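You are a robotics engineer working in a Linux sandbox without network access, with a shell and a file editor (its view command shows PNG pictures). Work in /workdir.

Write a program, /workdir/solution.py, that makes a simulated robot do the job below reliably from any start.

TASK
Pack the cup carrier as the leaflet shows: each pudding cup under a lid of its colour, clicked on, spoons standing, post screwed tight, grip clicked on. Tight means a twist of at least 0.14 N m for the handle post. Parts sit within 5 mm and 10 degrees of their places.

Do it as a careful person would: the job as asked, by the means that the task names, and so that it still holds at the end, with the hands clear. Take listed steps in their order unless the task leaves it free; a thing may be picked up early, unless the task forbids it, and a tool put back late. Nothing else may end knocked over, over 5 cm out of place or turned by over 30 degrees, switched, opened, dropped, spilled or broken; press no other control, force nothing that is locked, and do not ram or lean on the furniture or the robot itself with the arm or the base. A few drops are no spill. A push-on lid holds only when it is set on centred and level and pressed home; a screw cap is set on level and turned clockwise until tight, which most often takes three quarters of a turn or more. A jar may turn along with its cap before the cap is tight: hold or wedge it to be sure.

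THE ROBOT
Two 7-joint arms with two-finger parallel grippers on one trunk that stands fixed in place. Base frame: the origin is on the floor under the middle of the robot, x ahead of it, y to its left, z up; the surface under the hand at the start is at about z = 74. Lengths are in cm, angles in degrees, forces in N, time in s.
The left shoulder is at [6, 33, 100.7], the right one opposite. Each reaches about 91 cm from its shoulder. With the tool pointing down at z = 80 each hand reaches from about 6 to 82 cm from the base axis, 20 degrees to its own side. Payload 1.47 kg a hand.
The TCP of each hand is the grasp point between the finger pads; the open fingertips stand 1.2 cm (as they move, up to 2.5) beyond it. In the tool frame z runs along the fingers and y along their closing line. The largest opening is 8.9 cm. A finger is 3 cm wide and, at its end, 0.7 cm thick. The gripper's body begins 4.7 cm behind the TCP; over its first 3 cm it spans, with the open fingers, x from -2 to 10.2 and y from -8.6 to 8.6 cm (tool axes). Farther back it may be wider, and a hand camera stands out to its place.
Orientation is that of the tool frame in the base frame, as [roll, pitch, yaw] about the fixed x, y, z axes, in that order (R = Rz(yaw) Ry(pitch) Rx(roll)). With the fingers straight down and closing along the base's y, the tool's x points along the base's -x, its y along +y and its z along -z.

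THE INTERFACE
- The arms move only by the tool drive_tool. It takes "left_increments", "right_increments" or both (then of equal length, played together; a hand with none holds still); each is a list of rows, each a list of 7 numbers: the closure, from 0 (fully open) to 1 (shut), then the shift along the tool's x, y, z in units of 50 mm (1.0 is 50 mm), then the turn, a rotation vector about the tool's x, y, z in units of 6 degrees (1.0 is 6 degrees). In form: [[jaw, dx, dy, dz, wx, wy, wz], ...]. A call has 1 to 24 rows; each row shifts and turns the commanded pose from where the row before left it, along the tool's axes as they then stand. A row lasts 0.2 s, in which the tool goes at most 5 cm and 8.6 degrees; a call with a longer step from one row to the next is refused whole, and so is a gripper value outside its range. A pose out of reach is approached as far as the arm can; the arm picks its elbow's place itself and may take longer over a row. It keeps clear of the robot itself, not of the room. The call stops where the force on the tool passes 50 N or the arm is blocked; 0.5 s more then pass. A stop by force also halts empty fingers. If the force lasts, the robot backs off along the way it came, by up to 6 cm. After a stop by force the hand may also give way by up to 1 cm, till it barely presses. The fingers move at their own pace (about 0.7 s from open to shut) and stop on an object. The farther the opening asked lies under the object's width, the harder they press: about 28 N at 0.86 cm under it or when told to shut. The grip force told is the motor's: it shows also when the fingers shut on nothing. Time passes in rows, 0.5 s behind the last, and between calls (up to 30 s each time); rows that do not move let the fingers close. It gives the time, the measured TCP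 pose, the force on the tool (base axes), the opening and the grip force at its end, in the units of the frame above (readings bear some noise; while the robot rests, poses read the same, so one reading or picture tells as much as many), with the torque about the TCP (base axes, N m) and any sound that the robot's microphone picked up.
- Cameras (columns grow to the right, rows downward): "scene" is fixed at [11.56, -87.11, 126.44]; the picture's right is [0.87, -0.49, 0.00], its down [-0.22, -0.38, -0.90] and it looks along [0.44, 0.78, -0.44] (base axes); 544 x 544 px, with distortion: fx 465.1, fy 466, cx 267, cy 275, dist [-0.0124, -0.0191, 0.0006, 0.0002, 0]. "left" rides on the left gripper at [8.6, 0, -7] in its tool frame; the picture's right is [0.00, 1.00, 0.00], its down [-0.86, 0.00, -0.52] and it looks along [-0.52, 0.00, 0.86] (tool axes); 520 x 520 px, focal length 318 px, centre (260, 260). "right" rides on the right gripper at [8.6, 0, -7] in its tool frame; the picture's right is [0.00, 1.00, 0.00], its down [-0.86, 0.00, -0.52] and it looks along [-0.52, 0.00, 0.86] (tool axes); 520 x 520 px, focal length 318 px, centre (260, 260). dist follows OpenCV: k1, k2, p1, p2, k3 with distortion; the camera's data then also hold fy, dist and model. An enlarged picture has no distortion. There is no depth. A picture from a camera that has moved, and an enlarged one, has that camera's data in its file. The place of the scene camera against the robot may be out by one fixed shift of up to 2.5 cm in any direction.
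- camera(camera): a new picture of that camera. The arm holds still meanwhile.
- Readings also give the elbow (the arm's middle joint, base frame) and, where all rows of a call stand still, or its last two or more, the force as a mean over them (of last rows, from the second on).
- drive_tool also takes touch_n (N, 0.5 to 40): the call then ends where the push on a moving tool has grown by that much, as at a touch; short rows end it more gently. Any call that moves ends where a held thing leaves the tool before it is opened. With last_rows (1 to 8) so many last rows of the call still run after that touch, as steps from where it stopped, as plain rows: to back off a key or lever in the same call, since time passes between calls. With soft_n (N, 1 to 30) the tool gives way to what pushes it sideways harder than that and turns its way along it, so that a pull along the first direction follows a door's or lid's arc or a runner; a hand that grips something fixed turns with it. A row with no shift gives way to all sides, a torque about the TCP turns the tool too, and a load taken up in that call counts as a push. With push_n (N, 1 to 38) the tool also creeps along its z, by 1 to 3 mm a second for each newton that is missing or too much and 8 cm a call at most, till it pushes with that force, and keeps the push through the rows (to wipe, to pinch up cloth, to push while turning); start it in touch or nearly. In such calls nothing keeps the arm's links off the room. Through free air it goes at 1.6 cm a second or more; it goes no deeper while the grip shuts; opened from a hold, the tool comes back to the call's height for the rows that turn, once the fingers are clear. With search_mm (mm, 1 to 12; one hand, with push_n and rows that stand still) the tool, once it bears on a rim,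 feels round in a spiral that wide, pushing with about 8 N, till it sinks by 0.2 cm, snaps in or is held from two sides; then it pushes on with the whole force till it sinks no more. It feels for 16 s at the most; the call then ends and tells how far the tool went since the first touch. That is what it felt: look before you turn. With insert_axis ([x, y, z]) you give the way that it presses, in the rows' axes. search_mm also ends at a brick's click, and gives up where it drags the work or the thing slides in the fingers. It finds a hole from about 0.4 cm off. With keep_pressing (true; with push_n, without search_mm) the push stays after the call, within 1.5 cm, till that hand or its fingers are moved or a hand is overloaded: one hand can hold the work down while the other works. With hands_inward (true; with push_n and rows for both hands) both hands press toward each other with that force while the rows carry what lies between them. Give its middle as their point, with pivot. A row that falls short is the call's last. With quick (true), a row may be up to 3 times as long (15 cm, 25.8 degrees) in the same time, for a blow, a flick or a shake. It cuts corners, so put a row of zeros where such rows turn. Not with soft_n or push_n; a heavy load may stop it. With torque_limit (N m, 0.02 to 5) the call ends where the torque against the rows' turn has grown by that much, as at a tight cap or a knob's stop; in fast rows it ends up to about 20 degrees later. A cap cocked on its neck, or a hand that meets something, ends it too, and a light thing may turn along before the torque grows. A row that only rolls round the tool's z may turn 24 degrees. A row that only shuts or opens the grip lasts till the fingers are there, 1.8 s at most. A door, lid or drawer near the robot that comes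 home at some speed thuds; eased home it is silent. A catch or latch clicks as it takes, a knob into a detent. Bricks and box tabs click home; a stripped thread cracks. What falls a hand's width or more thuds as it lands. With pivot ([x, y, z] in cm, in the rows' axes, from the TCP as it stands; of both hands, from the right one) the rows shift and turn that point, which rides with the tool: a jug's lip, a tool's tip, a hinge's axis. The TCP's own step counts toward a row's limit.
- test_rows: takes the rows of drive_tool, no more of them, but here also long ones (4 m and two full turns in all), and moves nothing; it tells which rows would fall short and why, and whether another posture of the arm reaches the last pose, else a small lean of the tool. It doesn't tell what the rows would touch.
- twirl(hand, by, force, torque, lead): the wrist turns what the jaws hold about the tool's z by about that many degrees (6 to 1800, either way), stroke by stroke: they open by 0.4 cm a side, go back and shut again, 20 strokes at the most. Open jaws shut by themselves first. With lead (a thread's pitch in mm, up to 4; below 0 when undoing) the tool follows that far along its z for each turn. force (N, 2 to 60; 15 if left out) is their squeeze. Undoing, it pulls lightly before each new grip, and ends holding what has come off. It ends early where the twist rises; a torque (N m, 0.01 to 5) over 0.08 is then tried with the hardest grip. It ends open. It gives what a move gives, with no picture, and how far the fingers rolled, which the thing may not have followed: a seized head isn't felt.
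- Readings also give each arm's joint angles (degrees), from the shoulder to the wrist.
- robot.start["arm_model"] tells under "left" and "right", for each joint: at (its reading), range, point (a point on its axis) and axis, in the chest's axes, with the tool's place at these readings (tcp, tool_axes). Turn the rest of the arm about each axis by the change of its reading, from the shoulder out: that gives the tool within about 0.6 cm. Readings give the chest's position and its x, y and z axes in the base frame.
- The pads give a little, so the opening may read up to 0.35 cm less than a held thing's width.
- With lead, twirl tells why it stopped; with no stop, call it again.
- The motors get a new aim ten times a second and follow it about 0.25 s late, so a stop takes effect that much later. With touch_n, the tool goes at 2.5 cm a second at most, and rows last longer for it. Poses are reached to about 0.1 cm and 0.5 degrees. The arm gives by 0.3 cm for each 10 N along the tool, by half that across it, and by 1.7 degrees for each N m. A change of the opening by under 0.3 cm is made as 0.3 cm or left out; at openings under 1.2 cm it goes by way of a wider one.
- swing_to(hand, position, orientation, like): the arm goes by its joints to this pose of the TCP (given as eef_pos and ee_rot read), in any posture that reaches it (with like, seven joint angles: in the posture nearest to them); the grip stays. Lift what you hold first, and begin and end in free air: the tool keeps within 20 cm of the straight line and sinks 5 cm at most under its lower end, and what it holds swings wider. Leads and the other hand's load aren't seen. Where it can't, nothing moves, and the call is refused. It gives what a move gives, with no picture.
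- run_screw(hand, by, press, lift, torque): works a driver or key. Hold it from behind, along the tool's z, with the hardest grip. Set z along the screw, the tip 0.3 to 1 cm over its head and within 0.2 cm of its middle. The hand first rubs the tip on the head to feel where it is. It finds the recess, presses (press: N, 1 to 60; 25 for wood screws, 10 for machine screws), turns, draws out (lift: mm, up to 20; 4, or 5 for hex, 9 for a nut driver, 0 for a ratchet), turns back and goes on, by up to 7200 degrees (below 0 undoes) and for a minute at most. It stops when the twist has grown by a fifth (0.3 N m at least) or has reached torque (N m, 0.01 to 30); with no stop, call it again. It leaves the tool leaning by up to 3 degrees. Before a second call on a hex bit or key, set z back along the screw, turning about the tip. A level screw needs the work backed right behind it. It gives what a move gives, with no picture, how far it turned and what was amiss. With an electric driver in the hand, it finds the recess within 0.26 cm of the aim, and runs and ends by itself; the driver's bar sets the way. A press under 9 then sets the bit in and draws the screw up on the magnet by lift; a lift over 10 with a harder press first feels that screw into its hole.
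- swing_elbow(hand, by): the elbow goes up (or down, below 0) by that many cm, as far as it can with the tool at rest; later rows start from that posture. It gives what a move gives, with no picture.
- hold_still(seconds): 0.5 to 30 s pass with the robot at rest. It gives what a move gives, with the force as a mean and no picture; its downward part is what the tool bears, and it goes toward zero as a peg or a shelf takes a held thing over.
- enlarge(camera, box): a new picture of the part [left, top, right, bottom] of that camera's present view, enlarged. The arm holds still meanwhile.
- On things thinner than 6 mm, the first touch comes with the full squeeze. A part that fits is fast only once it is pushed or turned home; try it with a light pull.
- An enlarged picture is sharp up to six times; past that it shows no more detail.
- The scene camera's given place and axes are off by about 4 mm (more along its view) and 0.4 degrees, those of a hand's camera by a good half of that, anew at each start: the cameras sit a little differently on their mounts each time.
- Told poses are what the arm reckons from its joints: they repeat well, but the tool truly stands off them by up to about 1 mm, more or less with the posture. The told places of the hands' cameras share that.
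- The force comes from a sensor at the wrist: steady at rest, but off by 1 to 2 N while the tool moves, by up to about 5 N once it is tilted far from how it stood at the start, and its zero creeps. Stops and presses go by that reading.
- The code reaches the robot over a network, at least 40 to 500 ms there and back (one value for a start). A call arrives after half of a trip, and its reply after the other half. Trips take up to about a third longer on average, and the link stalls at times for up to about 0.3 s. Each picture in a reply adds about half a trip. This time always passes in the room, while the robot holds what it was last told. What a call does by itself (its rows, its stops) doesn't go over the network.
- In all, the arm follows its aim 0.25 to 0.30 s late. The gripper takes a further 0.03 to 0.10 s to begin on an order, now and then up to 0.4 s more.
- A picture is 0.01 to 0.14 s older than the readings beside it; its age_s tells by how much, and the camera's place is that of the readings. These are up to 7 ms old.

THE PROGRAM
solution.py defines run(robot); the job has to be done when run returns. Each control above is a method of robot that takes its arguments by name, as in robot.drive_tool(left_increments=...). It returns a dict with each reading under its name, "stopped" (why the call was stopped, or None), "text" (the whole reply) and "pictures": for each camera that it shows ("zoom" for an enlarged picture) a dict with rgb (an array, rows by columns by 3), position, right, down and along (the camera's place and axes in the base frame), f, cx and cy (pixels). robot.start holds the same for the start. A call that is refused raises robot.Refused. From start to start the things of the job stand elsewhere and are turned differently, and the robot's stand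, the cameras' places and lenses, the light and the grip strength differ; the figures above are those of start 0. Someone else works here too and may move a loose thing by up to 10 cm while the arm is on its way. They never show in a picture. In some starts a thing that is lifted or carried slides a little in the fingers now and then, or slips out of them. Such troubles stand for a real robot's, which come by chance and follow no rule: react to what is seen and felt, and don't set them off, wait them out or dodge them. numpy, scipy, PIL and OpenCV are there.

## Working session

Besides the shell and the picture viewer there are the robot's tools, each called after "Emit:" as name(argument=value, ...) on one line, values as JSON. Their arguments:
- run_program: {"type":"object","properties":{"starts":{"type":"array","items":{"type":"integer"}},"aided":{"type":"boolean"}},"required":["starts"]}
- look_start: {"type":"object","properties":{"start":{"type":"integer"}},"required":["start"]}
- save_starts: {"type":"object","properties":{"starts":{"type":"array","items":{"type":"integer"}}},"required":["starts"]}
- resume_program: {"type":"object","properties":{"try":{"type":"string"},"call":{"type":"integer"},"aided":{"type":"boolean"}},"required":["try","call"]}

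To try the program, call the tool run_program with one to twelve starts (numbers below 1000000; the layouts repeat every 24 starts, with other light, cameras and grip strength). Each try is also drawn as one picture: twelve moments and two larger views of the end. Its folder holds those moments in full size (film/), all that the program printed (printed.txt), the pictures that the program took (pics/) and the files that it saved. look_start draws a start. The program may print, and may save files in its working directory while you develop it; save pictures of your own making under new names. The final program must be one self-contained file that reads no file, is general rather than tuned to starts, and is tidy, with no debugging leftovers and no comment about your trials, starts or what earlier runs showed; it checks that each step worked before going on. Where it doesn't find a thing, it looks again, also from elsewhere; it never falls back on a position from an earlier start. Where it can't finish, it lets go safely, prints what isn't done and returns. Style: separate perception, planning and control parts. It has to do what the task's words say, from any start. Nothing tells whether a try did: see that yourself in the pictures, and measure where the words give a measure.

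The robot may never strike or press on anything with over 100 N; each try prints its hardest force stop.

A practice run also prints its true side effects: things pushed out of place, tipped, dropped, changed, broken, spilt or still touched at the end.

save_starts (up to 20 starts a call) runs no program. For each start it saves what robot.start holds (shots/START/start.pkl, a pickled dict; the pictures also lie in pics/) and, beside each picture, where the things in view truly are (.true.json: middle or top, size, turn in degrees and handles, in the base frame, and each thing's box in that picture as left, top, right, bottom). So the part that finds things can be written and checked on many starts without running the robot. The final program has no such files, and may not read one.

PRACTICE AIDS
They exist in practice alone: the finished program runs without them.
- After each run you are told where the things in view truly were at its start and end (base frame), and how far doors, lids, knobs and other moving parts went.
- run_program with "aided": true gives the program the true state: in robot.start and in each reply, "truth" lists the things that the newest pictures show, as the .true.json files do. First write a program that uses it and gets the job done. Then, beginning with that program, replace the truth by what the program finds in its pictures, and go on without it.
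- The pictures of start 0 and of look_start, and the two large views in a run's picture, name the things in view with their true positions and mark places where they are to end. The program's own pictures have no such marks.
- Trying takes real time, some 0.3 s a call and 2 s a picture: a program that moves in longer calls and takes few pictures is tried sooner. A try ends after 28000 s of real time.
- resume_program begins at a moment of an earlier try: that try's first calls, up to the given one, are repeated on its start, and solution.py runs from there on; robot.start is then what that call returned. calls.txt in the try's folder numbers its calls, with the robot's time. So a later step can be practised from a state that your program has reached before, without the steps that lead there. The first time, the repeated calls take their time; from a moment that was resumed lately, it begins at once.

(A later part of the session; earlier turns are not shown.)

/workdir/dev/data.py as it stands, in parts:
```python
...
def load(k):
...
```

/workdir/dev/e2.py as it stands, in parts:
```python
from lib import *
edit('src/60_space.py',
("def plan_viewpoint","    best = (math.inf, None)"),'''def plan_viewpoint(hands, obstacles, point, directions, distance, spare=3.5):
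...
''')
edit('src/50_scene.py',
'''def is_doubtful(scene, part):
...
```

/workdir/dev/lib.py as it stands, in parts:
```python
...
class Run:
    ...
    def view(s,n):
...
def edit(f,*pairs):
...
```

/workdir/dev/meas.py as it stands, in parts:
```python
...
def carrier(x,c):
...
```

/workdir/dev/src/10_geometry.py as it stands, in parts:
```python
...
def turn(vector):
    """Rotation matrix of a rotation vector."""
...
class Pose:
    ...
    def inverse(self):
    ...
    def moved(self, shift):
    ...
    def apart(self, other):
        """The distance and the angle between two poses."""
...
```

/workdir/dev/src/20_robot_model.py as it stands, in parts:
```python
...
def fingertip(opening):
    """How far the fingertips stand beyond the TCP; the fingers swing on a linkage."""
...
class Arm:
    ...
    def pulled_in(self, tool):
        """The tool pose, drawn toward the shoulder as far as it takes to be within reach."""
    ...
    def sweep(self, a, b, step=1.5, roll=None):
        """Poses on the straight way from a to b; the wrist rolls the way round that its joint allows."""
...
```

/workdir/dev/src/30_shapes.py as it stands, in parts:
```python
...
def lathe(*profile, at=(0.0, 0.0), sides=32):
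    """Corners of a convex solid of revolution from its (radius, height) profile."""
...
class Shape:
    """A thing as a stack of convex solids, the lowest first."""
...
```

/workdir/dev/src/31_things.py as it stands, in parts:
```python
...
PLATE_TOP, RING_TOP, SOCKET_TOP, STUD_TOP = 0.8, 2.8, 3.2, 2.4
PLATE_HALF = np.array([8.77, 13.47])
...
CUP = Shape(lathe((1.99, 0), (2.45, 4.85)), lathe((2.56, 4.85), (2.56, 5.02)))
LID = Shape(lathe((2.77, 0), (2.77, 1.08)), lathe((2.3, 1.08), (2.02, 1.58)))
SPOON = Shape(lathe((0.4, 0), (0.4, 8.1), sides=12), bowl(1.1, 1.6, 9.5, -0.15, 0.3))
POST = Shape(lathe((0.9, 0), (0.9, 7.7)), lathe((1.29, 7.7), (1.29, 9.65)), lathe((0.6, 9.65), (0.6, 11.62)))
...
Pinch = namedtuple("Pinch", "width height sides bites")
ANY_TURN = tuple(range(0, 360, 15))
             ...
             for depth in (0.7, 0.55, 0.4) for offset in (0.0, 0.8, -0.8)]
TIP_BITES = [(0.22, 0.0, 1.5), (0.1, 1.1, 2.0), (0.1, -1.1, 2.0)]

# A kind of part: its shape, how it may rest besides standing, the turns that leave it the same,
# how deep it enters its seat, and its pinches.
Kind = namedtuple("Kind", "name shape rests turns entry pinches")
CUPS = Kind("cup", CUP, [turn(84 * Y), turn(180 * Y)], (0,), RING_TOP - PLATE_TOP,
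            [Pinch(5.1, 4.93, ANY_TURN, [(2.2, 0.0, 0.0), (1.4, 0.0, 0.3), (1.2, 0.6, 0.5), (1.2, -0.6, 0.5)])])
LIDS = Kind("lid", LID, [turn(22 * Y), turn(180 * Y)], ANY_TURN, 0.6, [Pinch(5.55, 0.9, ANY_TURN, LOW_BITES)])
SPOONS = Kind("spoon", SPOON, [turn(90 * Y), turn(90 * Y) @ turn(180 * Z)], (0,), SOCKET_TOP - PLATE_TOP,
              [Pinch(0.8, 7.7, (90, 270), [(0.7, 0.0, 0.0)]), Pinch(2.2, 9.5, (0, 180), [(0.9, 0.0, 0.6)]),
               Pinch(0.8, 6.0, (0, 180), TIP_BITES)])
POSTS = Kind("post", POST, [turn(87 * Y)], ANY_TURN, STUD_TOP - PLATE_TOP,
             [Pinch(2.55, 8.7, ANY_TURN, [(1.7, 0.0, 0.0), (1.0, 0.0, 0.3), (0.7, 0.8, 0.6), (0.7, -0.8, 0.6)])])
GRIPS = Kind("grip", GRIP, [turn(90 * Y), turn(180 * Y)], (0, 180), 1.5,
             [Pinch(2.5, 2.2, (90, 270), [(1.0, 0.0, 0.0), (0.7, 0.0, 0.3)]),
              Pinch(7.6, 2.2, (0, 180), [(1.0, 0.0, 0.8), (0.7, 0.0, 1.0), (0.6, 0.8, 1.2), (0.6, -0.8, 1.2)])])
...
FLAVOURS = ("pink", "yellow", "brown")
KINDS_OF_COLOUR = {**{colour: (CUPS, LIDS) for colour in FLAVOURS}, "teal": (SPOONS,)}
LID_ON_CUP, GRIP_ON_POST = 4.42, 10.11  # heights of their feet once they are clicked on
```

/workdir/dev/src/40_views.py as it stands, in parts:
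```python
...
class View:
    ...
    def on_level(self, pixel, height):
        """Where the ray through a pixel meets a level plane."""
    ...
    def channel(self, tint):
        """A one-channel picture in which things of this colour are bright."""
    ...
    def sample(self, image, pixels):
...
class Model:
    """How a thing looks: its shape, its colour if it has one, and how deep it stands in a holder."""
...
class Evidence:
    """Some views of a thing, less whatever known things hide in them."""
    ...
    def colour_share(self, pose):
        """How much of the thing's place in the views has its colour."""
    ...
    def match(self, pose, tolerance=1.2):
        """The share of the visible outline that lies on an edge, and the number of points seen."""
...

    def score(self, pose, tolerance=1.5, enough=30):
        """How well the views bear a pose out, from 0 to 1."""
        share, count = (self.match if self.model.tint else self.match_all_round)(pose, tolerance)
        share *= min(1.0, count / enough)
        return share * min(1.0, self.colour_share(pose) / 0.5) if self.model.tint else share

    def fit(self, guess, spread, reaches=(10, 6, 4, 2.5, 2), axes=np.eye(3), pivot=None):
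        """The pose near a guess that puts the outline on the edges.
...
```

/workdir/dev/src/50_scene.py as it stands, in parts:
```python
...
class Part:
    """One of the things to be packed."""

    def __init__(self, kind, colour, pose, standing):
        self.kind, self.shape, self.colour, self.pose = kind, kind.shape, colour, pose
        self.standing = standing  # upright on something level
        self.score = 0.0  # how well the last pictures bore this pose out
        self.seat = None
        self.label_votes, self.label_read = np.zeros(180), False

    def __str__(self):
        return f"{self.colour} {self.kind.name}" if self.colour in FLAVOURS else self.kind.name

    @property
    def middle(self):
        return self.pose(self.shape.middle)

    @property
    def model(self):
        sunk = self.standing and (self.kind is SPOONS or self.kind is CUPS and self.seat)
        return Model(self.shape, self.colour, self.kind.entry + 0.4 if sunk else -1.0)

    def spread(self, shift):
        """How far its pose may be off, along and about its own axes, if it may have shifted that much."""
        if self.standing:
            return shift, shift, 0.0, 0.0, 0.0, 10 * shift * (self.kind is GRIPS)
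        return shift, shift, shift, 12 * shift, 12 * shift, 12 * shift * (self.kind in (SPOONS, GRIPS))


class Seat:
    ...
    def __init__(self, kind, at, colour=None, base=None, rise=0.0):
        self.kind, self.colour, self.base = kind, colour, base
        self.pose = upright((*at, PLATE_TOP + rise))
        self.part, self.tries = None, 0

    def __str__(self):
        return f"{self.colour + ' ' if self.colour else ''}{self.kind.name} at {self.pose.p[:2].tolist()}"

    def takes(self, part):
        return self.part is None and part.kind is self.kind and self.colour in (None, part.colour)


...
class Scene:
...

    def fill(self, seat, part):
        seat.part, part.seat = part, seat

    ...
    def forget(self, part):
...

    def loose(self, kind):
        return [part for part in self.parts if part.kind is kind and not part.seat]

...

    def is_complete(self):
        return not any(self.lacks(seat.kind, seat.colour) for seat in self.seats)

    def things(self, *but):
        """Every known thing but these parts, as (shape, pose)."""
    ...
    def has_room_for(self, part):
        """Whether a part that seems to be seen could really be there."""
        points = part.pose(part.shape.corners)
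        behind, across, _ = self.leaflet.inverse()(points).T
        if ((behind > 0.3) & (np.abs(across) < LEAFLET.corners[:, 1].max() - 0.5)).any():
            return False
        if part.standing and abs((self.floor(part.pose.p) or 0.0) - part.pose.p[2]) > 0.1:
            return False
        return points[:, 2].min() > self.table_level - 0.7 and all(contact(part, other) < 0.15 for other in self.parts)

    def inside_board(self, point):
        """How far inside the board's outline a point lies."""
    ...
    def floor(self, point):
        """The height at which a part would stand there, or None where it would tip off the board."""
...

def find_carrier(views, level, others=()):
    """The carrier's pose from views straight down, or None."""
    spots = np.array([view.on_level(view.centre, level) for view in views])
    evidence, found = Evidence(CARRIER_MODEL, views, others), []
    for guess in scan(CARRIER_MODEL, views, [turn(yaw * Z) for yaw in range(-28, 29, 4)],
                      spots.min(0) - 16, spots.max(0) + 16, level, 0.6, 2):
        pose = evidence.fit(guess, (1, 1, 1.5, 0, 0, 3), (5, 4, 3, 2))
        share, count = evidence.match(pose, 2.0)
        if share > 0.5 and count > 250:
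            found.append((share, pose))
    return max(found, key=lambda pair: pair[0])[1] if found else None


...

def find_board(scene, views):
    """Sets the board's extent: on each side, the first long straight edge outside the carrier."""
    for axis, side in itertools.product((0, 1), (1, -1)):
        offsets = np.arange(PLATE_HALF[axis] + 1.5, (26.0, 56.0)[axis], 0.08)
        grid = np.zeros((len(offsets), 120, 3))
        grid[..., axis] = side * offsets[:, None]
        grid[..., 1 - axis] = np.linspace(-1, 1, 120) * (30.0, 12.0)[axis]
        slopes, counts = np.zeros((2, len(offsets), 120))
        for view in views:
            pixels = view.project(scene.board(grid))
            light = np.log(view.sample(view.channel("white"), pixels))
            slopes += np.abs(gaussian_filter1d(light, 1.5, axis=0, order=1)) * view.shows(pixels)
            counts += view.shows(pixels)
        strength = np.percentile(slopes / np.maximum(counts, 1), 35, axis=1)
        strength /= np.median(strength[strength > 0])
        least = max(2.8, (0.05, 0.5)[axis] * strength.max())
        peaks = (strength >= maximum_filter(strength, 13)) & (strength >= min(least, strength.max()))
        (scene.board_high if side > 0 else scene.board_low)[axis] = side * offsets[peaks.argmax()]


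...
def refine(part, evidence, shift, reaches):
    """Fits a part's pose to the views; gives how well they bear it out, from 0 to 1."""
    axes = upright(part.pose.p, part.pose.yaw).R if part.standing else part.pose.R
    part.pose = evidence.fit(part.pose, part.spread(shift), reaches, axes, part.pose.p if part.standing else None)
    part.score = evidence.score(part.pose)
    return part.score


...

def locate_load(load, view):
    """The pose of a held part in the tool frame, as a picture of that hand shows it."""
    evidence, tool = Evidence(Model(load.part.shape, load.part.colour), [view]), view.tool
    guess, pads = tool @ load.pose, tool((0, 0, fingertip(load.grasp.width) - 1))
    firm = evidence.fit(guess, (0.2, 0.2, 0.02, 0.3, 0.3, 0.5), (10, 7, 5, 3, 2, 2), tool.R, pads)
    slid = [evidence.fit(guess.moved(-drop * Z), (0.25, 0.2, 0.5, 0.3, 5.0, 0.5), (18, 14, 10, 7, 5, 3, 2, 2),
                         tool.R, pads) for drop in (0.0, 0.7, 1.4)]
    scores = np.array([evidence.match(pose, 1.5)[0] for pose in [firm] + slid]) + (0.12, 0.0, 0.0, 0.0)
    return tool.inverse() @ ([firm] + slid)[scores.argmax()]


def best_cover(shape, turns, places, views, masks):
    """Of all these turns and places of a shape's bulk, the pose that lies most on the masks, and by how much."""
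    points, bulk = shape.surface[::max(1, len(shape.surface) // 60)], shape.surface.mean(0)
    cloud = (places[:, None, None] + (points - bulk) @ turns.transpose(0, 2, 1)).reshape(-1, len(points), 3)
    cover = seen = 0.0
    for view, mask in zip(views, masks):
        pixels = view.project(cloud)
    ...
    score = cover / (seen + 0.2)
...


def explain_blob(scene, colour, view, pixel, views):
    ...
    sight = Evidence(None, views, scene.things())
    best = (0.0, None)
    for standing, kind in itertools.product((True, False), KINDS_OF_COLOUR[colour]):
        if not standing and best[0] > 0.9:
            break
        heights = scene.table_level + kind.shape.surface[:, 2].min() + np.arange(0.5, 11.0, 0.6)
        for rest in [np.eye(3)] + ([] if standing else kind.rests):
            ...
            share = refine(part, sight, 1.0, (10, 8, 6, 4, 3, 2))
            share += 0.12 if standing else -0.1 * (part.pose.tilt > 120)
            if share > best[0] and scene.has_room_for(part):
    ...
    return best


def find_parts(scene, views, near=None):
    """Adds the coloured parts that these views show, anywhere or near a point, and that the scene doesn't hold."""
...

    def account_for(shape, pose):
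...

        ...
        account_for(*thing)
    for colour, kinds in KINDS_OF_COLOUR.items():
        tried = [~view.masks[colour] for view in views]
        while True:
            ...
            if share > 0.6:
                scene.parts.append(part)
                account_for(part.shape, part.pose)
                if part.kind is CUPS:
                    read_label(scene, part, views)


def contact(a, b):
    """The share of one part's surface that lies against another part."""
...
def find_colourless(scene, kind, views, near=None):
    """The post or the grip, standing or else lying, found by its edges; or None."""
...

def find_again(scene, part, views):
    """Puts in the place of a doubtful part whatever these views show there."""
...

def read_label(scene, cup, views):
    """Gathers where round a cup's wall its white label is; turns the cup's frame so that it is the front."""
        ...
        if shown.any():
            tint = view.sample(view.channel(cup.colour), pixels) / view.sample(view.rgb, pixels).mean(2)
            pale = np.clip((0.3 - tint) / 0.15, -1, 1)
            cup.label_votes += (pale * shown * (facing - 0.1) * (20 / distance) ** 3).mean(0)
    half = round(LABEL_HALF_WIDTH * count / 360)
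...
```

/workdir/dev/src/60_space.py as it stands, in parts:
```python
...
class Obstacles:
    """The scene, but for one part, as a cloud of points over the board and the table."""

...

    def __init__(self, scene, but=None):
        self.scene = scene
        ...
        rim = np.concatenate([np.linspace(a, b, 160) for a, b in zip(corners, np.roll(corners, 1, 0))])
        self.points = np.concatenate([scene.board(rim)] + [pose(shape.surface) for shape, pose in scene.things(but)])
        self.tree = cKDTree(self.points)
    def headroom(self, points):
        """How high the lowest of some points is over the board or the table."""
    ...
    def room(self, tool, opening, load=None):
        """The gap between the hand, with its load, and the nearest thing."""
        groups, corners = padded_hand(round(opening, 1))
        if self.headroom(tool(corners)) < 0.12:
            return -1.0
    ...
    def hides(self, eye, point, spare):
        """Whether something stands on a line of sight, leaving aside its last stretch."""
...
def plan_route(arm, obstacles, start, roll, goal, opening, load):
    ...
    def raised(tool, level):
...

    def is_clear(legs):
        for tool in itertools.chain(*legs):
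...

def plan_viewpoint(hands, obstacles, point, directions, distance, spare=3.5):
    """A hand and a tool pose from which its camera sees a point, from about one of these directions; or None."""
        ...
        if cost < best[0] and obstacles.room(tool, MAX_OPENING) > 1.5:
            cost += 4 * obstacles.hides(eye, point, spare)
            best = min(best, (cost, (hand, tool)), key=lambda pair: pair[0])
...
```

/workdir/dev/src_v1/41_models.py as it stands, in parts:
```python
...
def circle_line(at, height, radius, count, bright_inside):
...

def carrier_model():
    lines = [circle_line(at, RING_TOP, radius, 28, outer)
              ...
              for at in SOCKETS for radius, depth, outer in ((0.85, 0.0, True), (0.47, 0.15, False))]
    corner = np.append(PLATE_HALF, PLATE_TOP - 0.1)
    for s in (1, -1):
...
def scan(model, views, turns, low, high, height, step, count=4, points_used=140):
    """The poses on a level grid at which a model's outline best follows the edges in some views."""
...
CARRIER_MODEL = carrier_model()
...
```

```bash
cd /workdir/dev; python3 - <<'P'
from lib import edit
edit('src/31_things.py',
'''SPOON = Shape(''','''LID_ON_CUP, GRIP_ON_POST = 4.42, 10.11  # heights of their feet once they are clicked on
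LIDDED_CUP = Shape(lathe((1.99, 0), (2.41, LID_ON_CUP)), *[solid + LID_ON_CUP * Z for solid in LID.solids])
SPOON = Shape(''',
('TIP_BITES =','\n\n# A kind'),'''DEEP_BITES = [(2.2, 0.0, 0.0), (1.4, 0.0, 0.3), (1.2, 0.6, 0.5), (1.2, -0.6, 0.5)]
TIP_BITES = [(0.28, 0.0, 1.5), (0.15, 1.2, 2.0), (0.15, -1.2, 2.0)]''',
('CUPS = Kind(','LIDS = Kind'),'''CUPS = Kind("cup", CUP, [turn(84 * Y), turn(180 * Y)], (0,), RING_TOP - PLATE_TOP,
            [Pinch(5.1, 4.93, ANY_TURN, DEEP_BITES)])
LIDDED_CUPS = CUPS._replace(shape=LIDDED_CUP, pinches=[Pinch(5.55, LID_ON_CUP + 0.55, ANY_TURN, DEEP_BITES)])
''',
'''[(0.9, 0.0, 0.6)]),
               Pinch(0.8, 6.0, (0, 180), TIP_BITES)])''','''[(0.9, 0.0, 0.3)])]
              + [Pinch(0.8, height, range(0, 360, 45), TIP_BITES) for height in (6.5, 5.5, 4.5, 3.5, 2.5)])''',
('\nLID_ON_CUP, GRIP_ON_POST = 4.42, 10.11  # heights of their feet once they are clicked on\n' [:0] or 'KINDS_OF_COLOUR =',None),'''KINDS_OF_COLOUR = {**{colour: (CUPS, LIDS) for colour in FLAVOURS}, "teal": (SPOONS,)}
''')
edit('src/40_views.py',
'''    def score(self, pose, tolerance=1.5, enough=30):
        """How well the views bear a pose out, from 0 to 1."""''','''    def score(self, pose, tolerance=1.5, enough=30, coloured=0.5):
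        """How well the views bear a pose out, from 0 to 1, if so many points are seen and so much is coloured."""''',
'self.colour_share(pose) / 0.5)','self.colour_share(pose) / coloured)')
edit('src/41_models.py',
('def carrier_model','    corner = np.append'),'''def carrier_model(taken=()):
    """The carrier's edges, without the rings and sockets at these places."""
    lines = [circle_line(at, RING_TOP, radius, 28, outer)
             for at in RINGS if at not in taken for radius, outer in ((2.69, True), (2.29, False))]
    lines += [circle_line(at, SOCKET_TOP - depth, radius, 12, outer)
              for at in SOCKETS if at not in taken for radius, depth, outer in ((0.85, 0.0, True), (0.47, 0.15, False))]
''')
edit('src/50_scene.py',
'''        self.kind, self.shape, self.colour, self.pose = kind, kind.shape, colour, pose
''','''        self.kind, self.colour, self.pose = kind, colour, pose
''',
'''        self.seat = None
''','''        self.seat, self.stops = None, 0
''',
'''    @property
    def middle(self):''','''    @property
    def shape(self):
        return self.kind.shape

    @property
    def middle(self):''',
'self.kind is CUPS and self.seat)','self.kind.name == "cup" and self.seat)',
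'''        self.kind, self.colour, self.base = kind, colour, base
''','''        self.kind, self.at, self.colour, self.base = kind, at, colour, base
''',
'''at {self.pose.p[:2].tolist()}"

    def takes(self, part):
        return self.part is None and part.kind is self.kind and self.colour in (None, part.colour)
''','''at {self.at}"

    @property
    def is_filled(self):
        return bool(self.part or self.base and self.base.part and self.base.part.kind is LIDDED_CUPS)

    def takes(self, part):
        return not self.is_filled and part.kind.name == self.kind.name and self.colour in (None, part.colour)
''',
('    def loose(self, kind):','    def is_complete'),'''    def join(self, lid):
        """Makes one part of a lid that is clicked on and its cup."""
        lid.seat.base.part.kind = LIDDED_CUPS
        self.forget(lid)

    def undone(self):
        return [seat for seat in self.seats if not seat.is_filled]

    def loose(self, kind=None):
        return [part for part in self.parts if (kind is None or part.kind is kind) and not part.seat]

    def strays(self):
        """The parts that have fallen on the carrier."""
        def is_astray(part):
            pose = self.carrier.inverse() @ part.pose
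            return (np.abs(pose(part.shape.middle)[:2]) < PLATE_HALF).all() and not any(
                seat.kind.name == part.kind.name and pose.tilt < 10 and np.linalg.norm(pose.p - seat.pose.p) < 0.8
                for seat in self.seats)

        return list(filter(is_astray, self.loose()))

    def lacks(self, kind, colour=None):
        """Whether there are fewer such parts than seats for them."""
        kinds = [part.kind for part in self.parts if colour in (None, part.colour)]
        found = sum(other is kind or other is LIDDED_CUPS and kind.name in ("cup", "lid") for other in kinds)
        return found < sum(seat.kind is kind and colour in (None, seat.colour) for seat in self.seats)

''',
'''        return points[:, 2].min() > self.table_level - 0.7 and all(contact(part, other) < 0.15 for other in self.parts)
''','''        return points[:, 2].min() > self.table_level - 0.7 and all(
            contact(part, other) < 0.15 or lies_on(part, other) or lies_on(other, part) for other in self.parts)
''',
('def find_carrier','def find_board'),'''def find_carrier(scene, views):
    """The carrier's pose from views straight down, wherever it is in them; or None."""
    spots = np.array([view.on_level(view.centre, scene.board_level) for view in views])
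    taken = [seat.at for seat in scene.seats if seat.part]
    model = carrier_model(taken)
    evidence, found = Evidence(model, views), []
    for guess in scan(model, views, [turn(yaw * Z) for yaw in range(-28, 29, 4)],
                      spots.min(0) - 16, spots.max(0) + 16, scene.board_level, 0.6, 2):
        pose = evidence.fit(guess, (1, 1, 0.05 if scene.seats else 1.5, 0, 0, 3), (5, 4, 3, 2))
        share, count = evidence.match(pose, 2.0)
        if share > (0.35 if taken else 0.5) and count > 0.45 * len(model.points):
            found.append((share, pose))
    return max(found, key=lambda pair: pair[0])[1] if found else None


def track_carrier(scene, views, held=None):
    """The carrier's pose as these views show it, or None if they show that it is not about where it was."""
    evidence = Evidence(CARRIER_MODEL, views, scene.things(held)[1:])
    pose = evidence.fit(scene.carrier, (0.3, 0.3, 0.05, 0, 0, 1.0), (8, 5, 3, 2, 2))
    share, count = evidence.match(pose, 1.5)
    if count < 20:
        return scene.carrier
    return pose if share > 0.45 else None


''',
'''    part.score = evidence.score(part.pose)
    return part.score > 0.4
''','''    part.score = evidence.score(part.pose, coloured=0.15)
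    return part.score > 0.4
''',
('def locate_load','def best_cover'),'''def locate_load(load, view):
    """The pose of a held part in the tool frame, as a picture of that hand shows it; None if it shows it nowhere."""
    evidence, tool = Evidence(Model(load.part.shape, load.part.colour), [view]), view.tool
    guess, pads = tool @ load.pose, tool((0, 0, fingertip(load.grasp.width) - 1))
    firm = evidence.fit(guess, (0.2, 0.2, 0.02, 0.3, 0.3, 0.5), (10, 7, 5, 3, 2, 2), tool.R, pads)
    slid = [evidence.fit(guess.moved(-drop * Z), (0.25, 0.2, 0.5, 0.3, 5.0, 0.5), (18, 14, 10, 7, 5, 3, 2, 2),
                         tool.R, pads) for drop in (0.0, 0.7, 1.4)]
    scores = np.array([evidence.match(pose, 1.5)[0] for pose in [firm] + slid])
    if scores.max() < 0.35:
        return None
    scores[0] += 0.3 if load.part.kind is SPOONS else 0.12
    return tool.inverse() @ ([firm] + slid)[scores.argmax()]


''',
'''    best = (0.0, None)
    for standing, kind in itertools.product((True, False), KINDS_OF_COLOUR[colour]):
        if not standing and best[0] > 0.9:
            break
''','''    best, kinds = (0.0, None), KINDS_OF_COLOUR[colour]
    if any(seat.tries for seat in scene.seats if seat.base) and scene.lacks(CUPS, colour) and scene.lacks(LIDS, colour):
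        kinds += (LIDDED_CUPS,)
    for standing, kind in itertools.product((True, False), kinds):
        if not standing and best[0] > 0.96 and scene.inside_board(best[1].pose.p) > 1.5:
            break
''',
'share += 0.12 if standing else','share += 0.07 if standing else',
'''    for colour, kinds in KINDS_OF_COLOUR.items():
''','''    for colour in KINDS_OF_COLOUR:
''',
'''                scene.parts.append(part)
                account_for(part.shape, part.pose)
                if part.kind is CUPS:
                    read_label(scene, part, views)
''','''                scene.add(part)
                account_for(part.shape, part.pose)
                if part.kind.name == "cup":
                    read_label(scene, part, views)


def find_lids_on_cups(scene, views):
    """Adds the missing lids that lie on cups of their colour, where they make no patch of their own."""
    for cup in [part for part in scene.parts if part.kind is CUPS and part.seat]:
        if scene.lacks(LIDS, cup.colour):
            lid = Part(LIDS, cup.colour, cup.pose.moved((LID_ON_CUP + 0.3) * Z), False)
            bare = Evidence(cup.model, views, scene.things(cup)).score(cup.pose)
            score = refine(lid, Evidence(lid.model, views, scene.things(cup)), 0.4, (6, 4, 3, 2))
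            if score > max(0.6, bare) and lies_on(lid, cup) and scene.has_room_for(lid):
                scene.add(lid)


def lies_on(lid, cup):
    return lid.kind is LIDS and cup.kind is CUPS and cup.pose.inverse()(lid.middle)[2] > CUP.height
''',
'''    def fill(self, seat, part):''','''    def add(self, part):
        """Takes in a part that has been found; one that seems to hover or sink a little is set on its floor."""
        points = part.pose(part.shape.corners)
        lowest = points[points[:, 2].argmin()]
        sunk = (self.floor(lowest) or self.table_level) - lowest[2]
        if not part.standing and abs(sunk) < 0.35:
            part.pose = part.pose.moved(sunk * Z)
        self.parts.append(part)

    def fill(self, seat, part):''',
('def find_again','def read_label'),'''def add_colourless(scene, kind, views, near=None):
    part = find_colourless(scene, kind, views, near)
    if part:
        scene.add(part)


def find_again(scene, part, views):
    """Puts in the place of a doubtful part whatever these views show there."""
    scene.forget(part)
    if part.colour:
        find_parts(scene, views, part.middle)
        find_lids_on_cups(scene, views)
    else:
        add_colourless(scene, part.kind, views, part.middle)


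def drop_missing(scene, views):
    """Takes from the scene the parts that these views show to be gone."""
    covered = [seat.base.part for seat in scene.seats if seat.base and seat.part]
    for part in [part for part in scene.parts if part not in covered]:
        evidence = Evidence(part.model, views, scene.things(part, *covered))
        if evidence.match(part.pose)[1] < 40:
            continue
        if part.seat and part.colour:
            there = evidence.colour_share(part.pose) > 0.2
        else:
            trial = Part(part.kind, part.colour, part.pose, part.standing)
            there = refine(trial, evidence, 0.3, (5, 3, 2)) > (0.2 if part.kind is SPOONS else 0.4)
            there &= np.linalg.norm(trial.middle - part.middle) < 0.6
        if not there:
            scene.forget(part)


def update_parts(scene, views):
    drop_missing(scene, views)
    find_parts(scene, views)
    find_lids_on_cups(scene, views)
    for kind in (POSTS, GRIPS):
        if scene.lacks(kind):
            add_colourless(scene, kind, views)


''',
'''            tint = view.sample(view.channel(cup.colour), pixels) / view.sample(view.rgb, pixels).mean(2)
            pale = np.clip((0.3 - tint) / 0.15, -1, 1)
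''','''            light = view.sample(view.rgb, pixels).mean(2)
            pale = np.clip((0.3 - view.sample(view.channel(cup.colour), pixels) / light) / 0.15, -1, 1)
            if cup.colour == "brown":  # what its glossy wall mirrors is pale too, but darker than the label
                pale = np.minimum(pale, np.clip((light - np.clip(95 - 80 * facing, 45, 78)) / 20, -0.5, 1))
''')
edit('src/60_space.py',
'''"""The scene, but for one part, as''','''"""The scene, but for some parts, as''',
'def __init__(self, scene, but=None):','def __init__(self, scene, *but):','scene.things(but)','scene.things(*but)',
'self.headroom(tool(corners)) < 0.12','self.headroom(tool(corners)) < 0.05',
('    def is_clear(legs):','def plan_viewpoint'),'''    def is_clear(leg, roomy):
        for tool in leg:
            wanted = min([roomy] + [room + 0.15 * max(0.0, np.linalg.norm(tool.p - p) - 3) for p, room in ends])
            if obstacles.room(tool, opening, load) < wanted:
                return False
        return True

    if start.apart(goal)[0] < 9 and start.apart(goal)[1] < 20 and is_clear(arm.sweep(start, goal, roll=roll), 1.2):
        return [arm.sweep(start, goal, roll=roll)]
    for height, bulge in sorted(itertools.product((3, 5.5, *range(8, 36, 3)), (0, 8, 16)), key=sum):
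        a, b = (raised(end, obstacles.scene.board_level + height) for end in (start, goal))
        across = arm.sweep(a, b, roll=roll)
        across = [tool.moved(-bulge * math.sin(math.pi * (i + 1) / len(across)) * X) for i, tool in enumerate(across)]
        up, across, down = ([arm.pulled_in(tool) for tool in leg]
                            for leg in (arm.sweep(start, a), across, arm.sweep(b, goal)))
        if is_clear(across, 1.2) and is_clear(up + down, 0.1):
            return [up, across, down]
    return None


def count_failures(shunned, hand, tool):
    """How often a hand has failed at about this pose."""
    return sum(other is hand and np.less(tool.apart(pose), (3, 25)).all() for other, pose in shunned)


''',
'def plan_viewpoint(hands, obstacles, point, directions, distance, spare=3.5):','def plan_viewpoint(hands, obstacles, point, directions, distance, shunned):',
'cost += 4 * obstacles.hides(eye, point, spare)','cost += 4 * obstacles.hides(eye, point, 3.5) + 8 * count_failures(shunned, hand, tool)')
P
tail -12 src/31_things.py
```

```text
LIDS = Kind("lid", LID, [turn(22 * Y), turn(180 * Y)], ANY_TURN, 0.6, [Pinch(5.55, 0.9, ANY_TURN, LOW_BITES)])
SPOONS = Kind("spoon", SPOON, [turn(90 * Y), turn(90 * Y) @ turn(180 * Z)], (0,), SOCKET_TOP - PLATE_TOP,
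              [Pinch(0.8, 7.7, (90, 270), [(0.7, 0.0, 0.0)]), Pinch(2.2, 9.5, (0, 180), [(0.9, 0.0, 0.3)])]
              + [Pinch(0.8, height, range(0, 360, 45), TIP_BITES) for height in (6.5, 5.5, 4.5, 3.5, 2.5)])
POSTS = Kind("post", POST, [turn(87 * Y)], ANY_TURN, STUD_TOP - PLATE_TOP,
             [Pinch(2.55, 8.7, ANY_TURN, [(1.7, 0.0, 0.0), (1.0, 0.0, 0.3), (0.7, 0.8, 0.6), (0.7, -0.8, 0.6)])])
GRIPS = Kind("grip", GRIP, [turn(90 * Y), turn(180 * Y)], (0, 180), 1.5,
             [Pinch(2.5, 2.2, (90, 270), [(1.0, 0.0, 0.0), (0.7, 0.0, 0.3)]),
              Pinch(7.6, 2.2, (0, 180), [(1.0, 0.0, 0.8), (0.7, 0.0, 1.0), (0.6, 0.8, 1.2), (0.6, -0.8, 1.2)])])
STEPS = (CUPS, LIDS, SPOONS, POSTS, GRIPS)
FLAVOURS = ("pink", "yellow", "brown")
KINDS_OF_COLOUR = {**{colour: (CUPS, LIDS) for colour in FLAVOURS}, "teal": (SPOONS,)}
```

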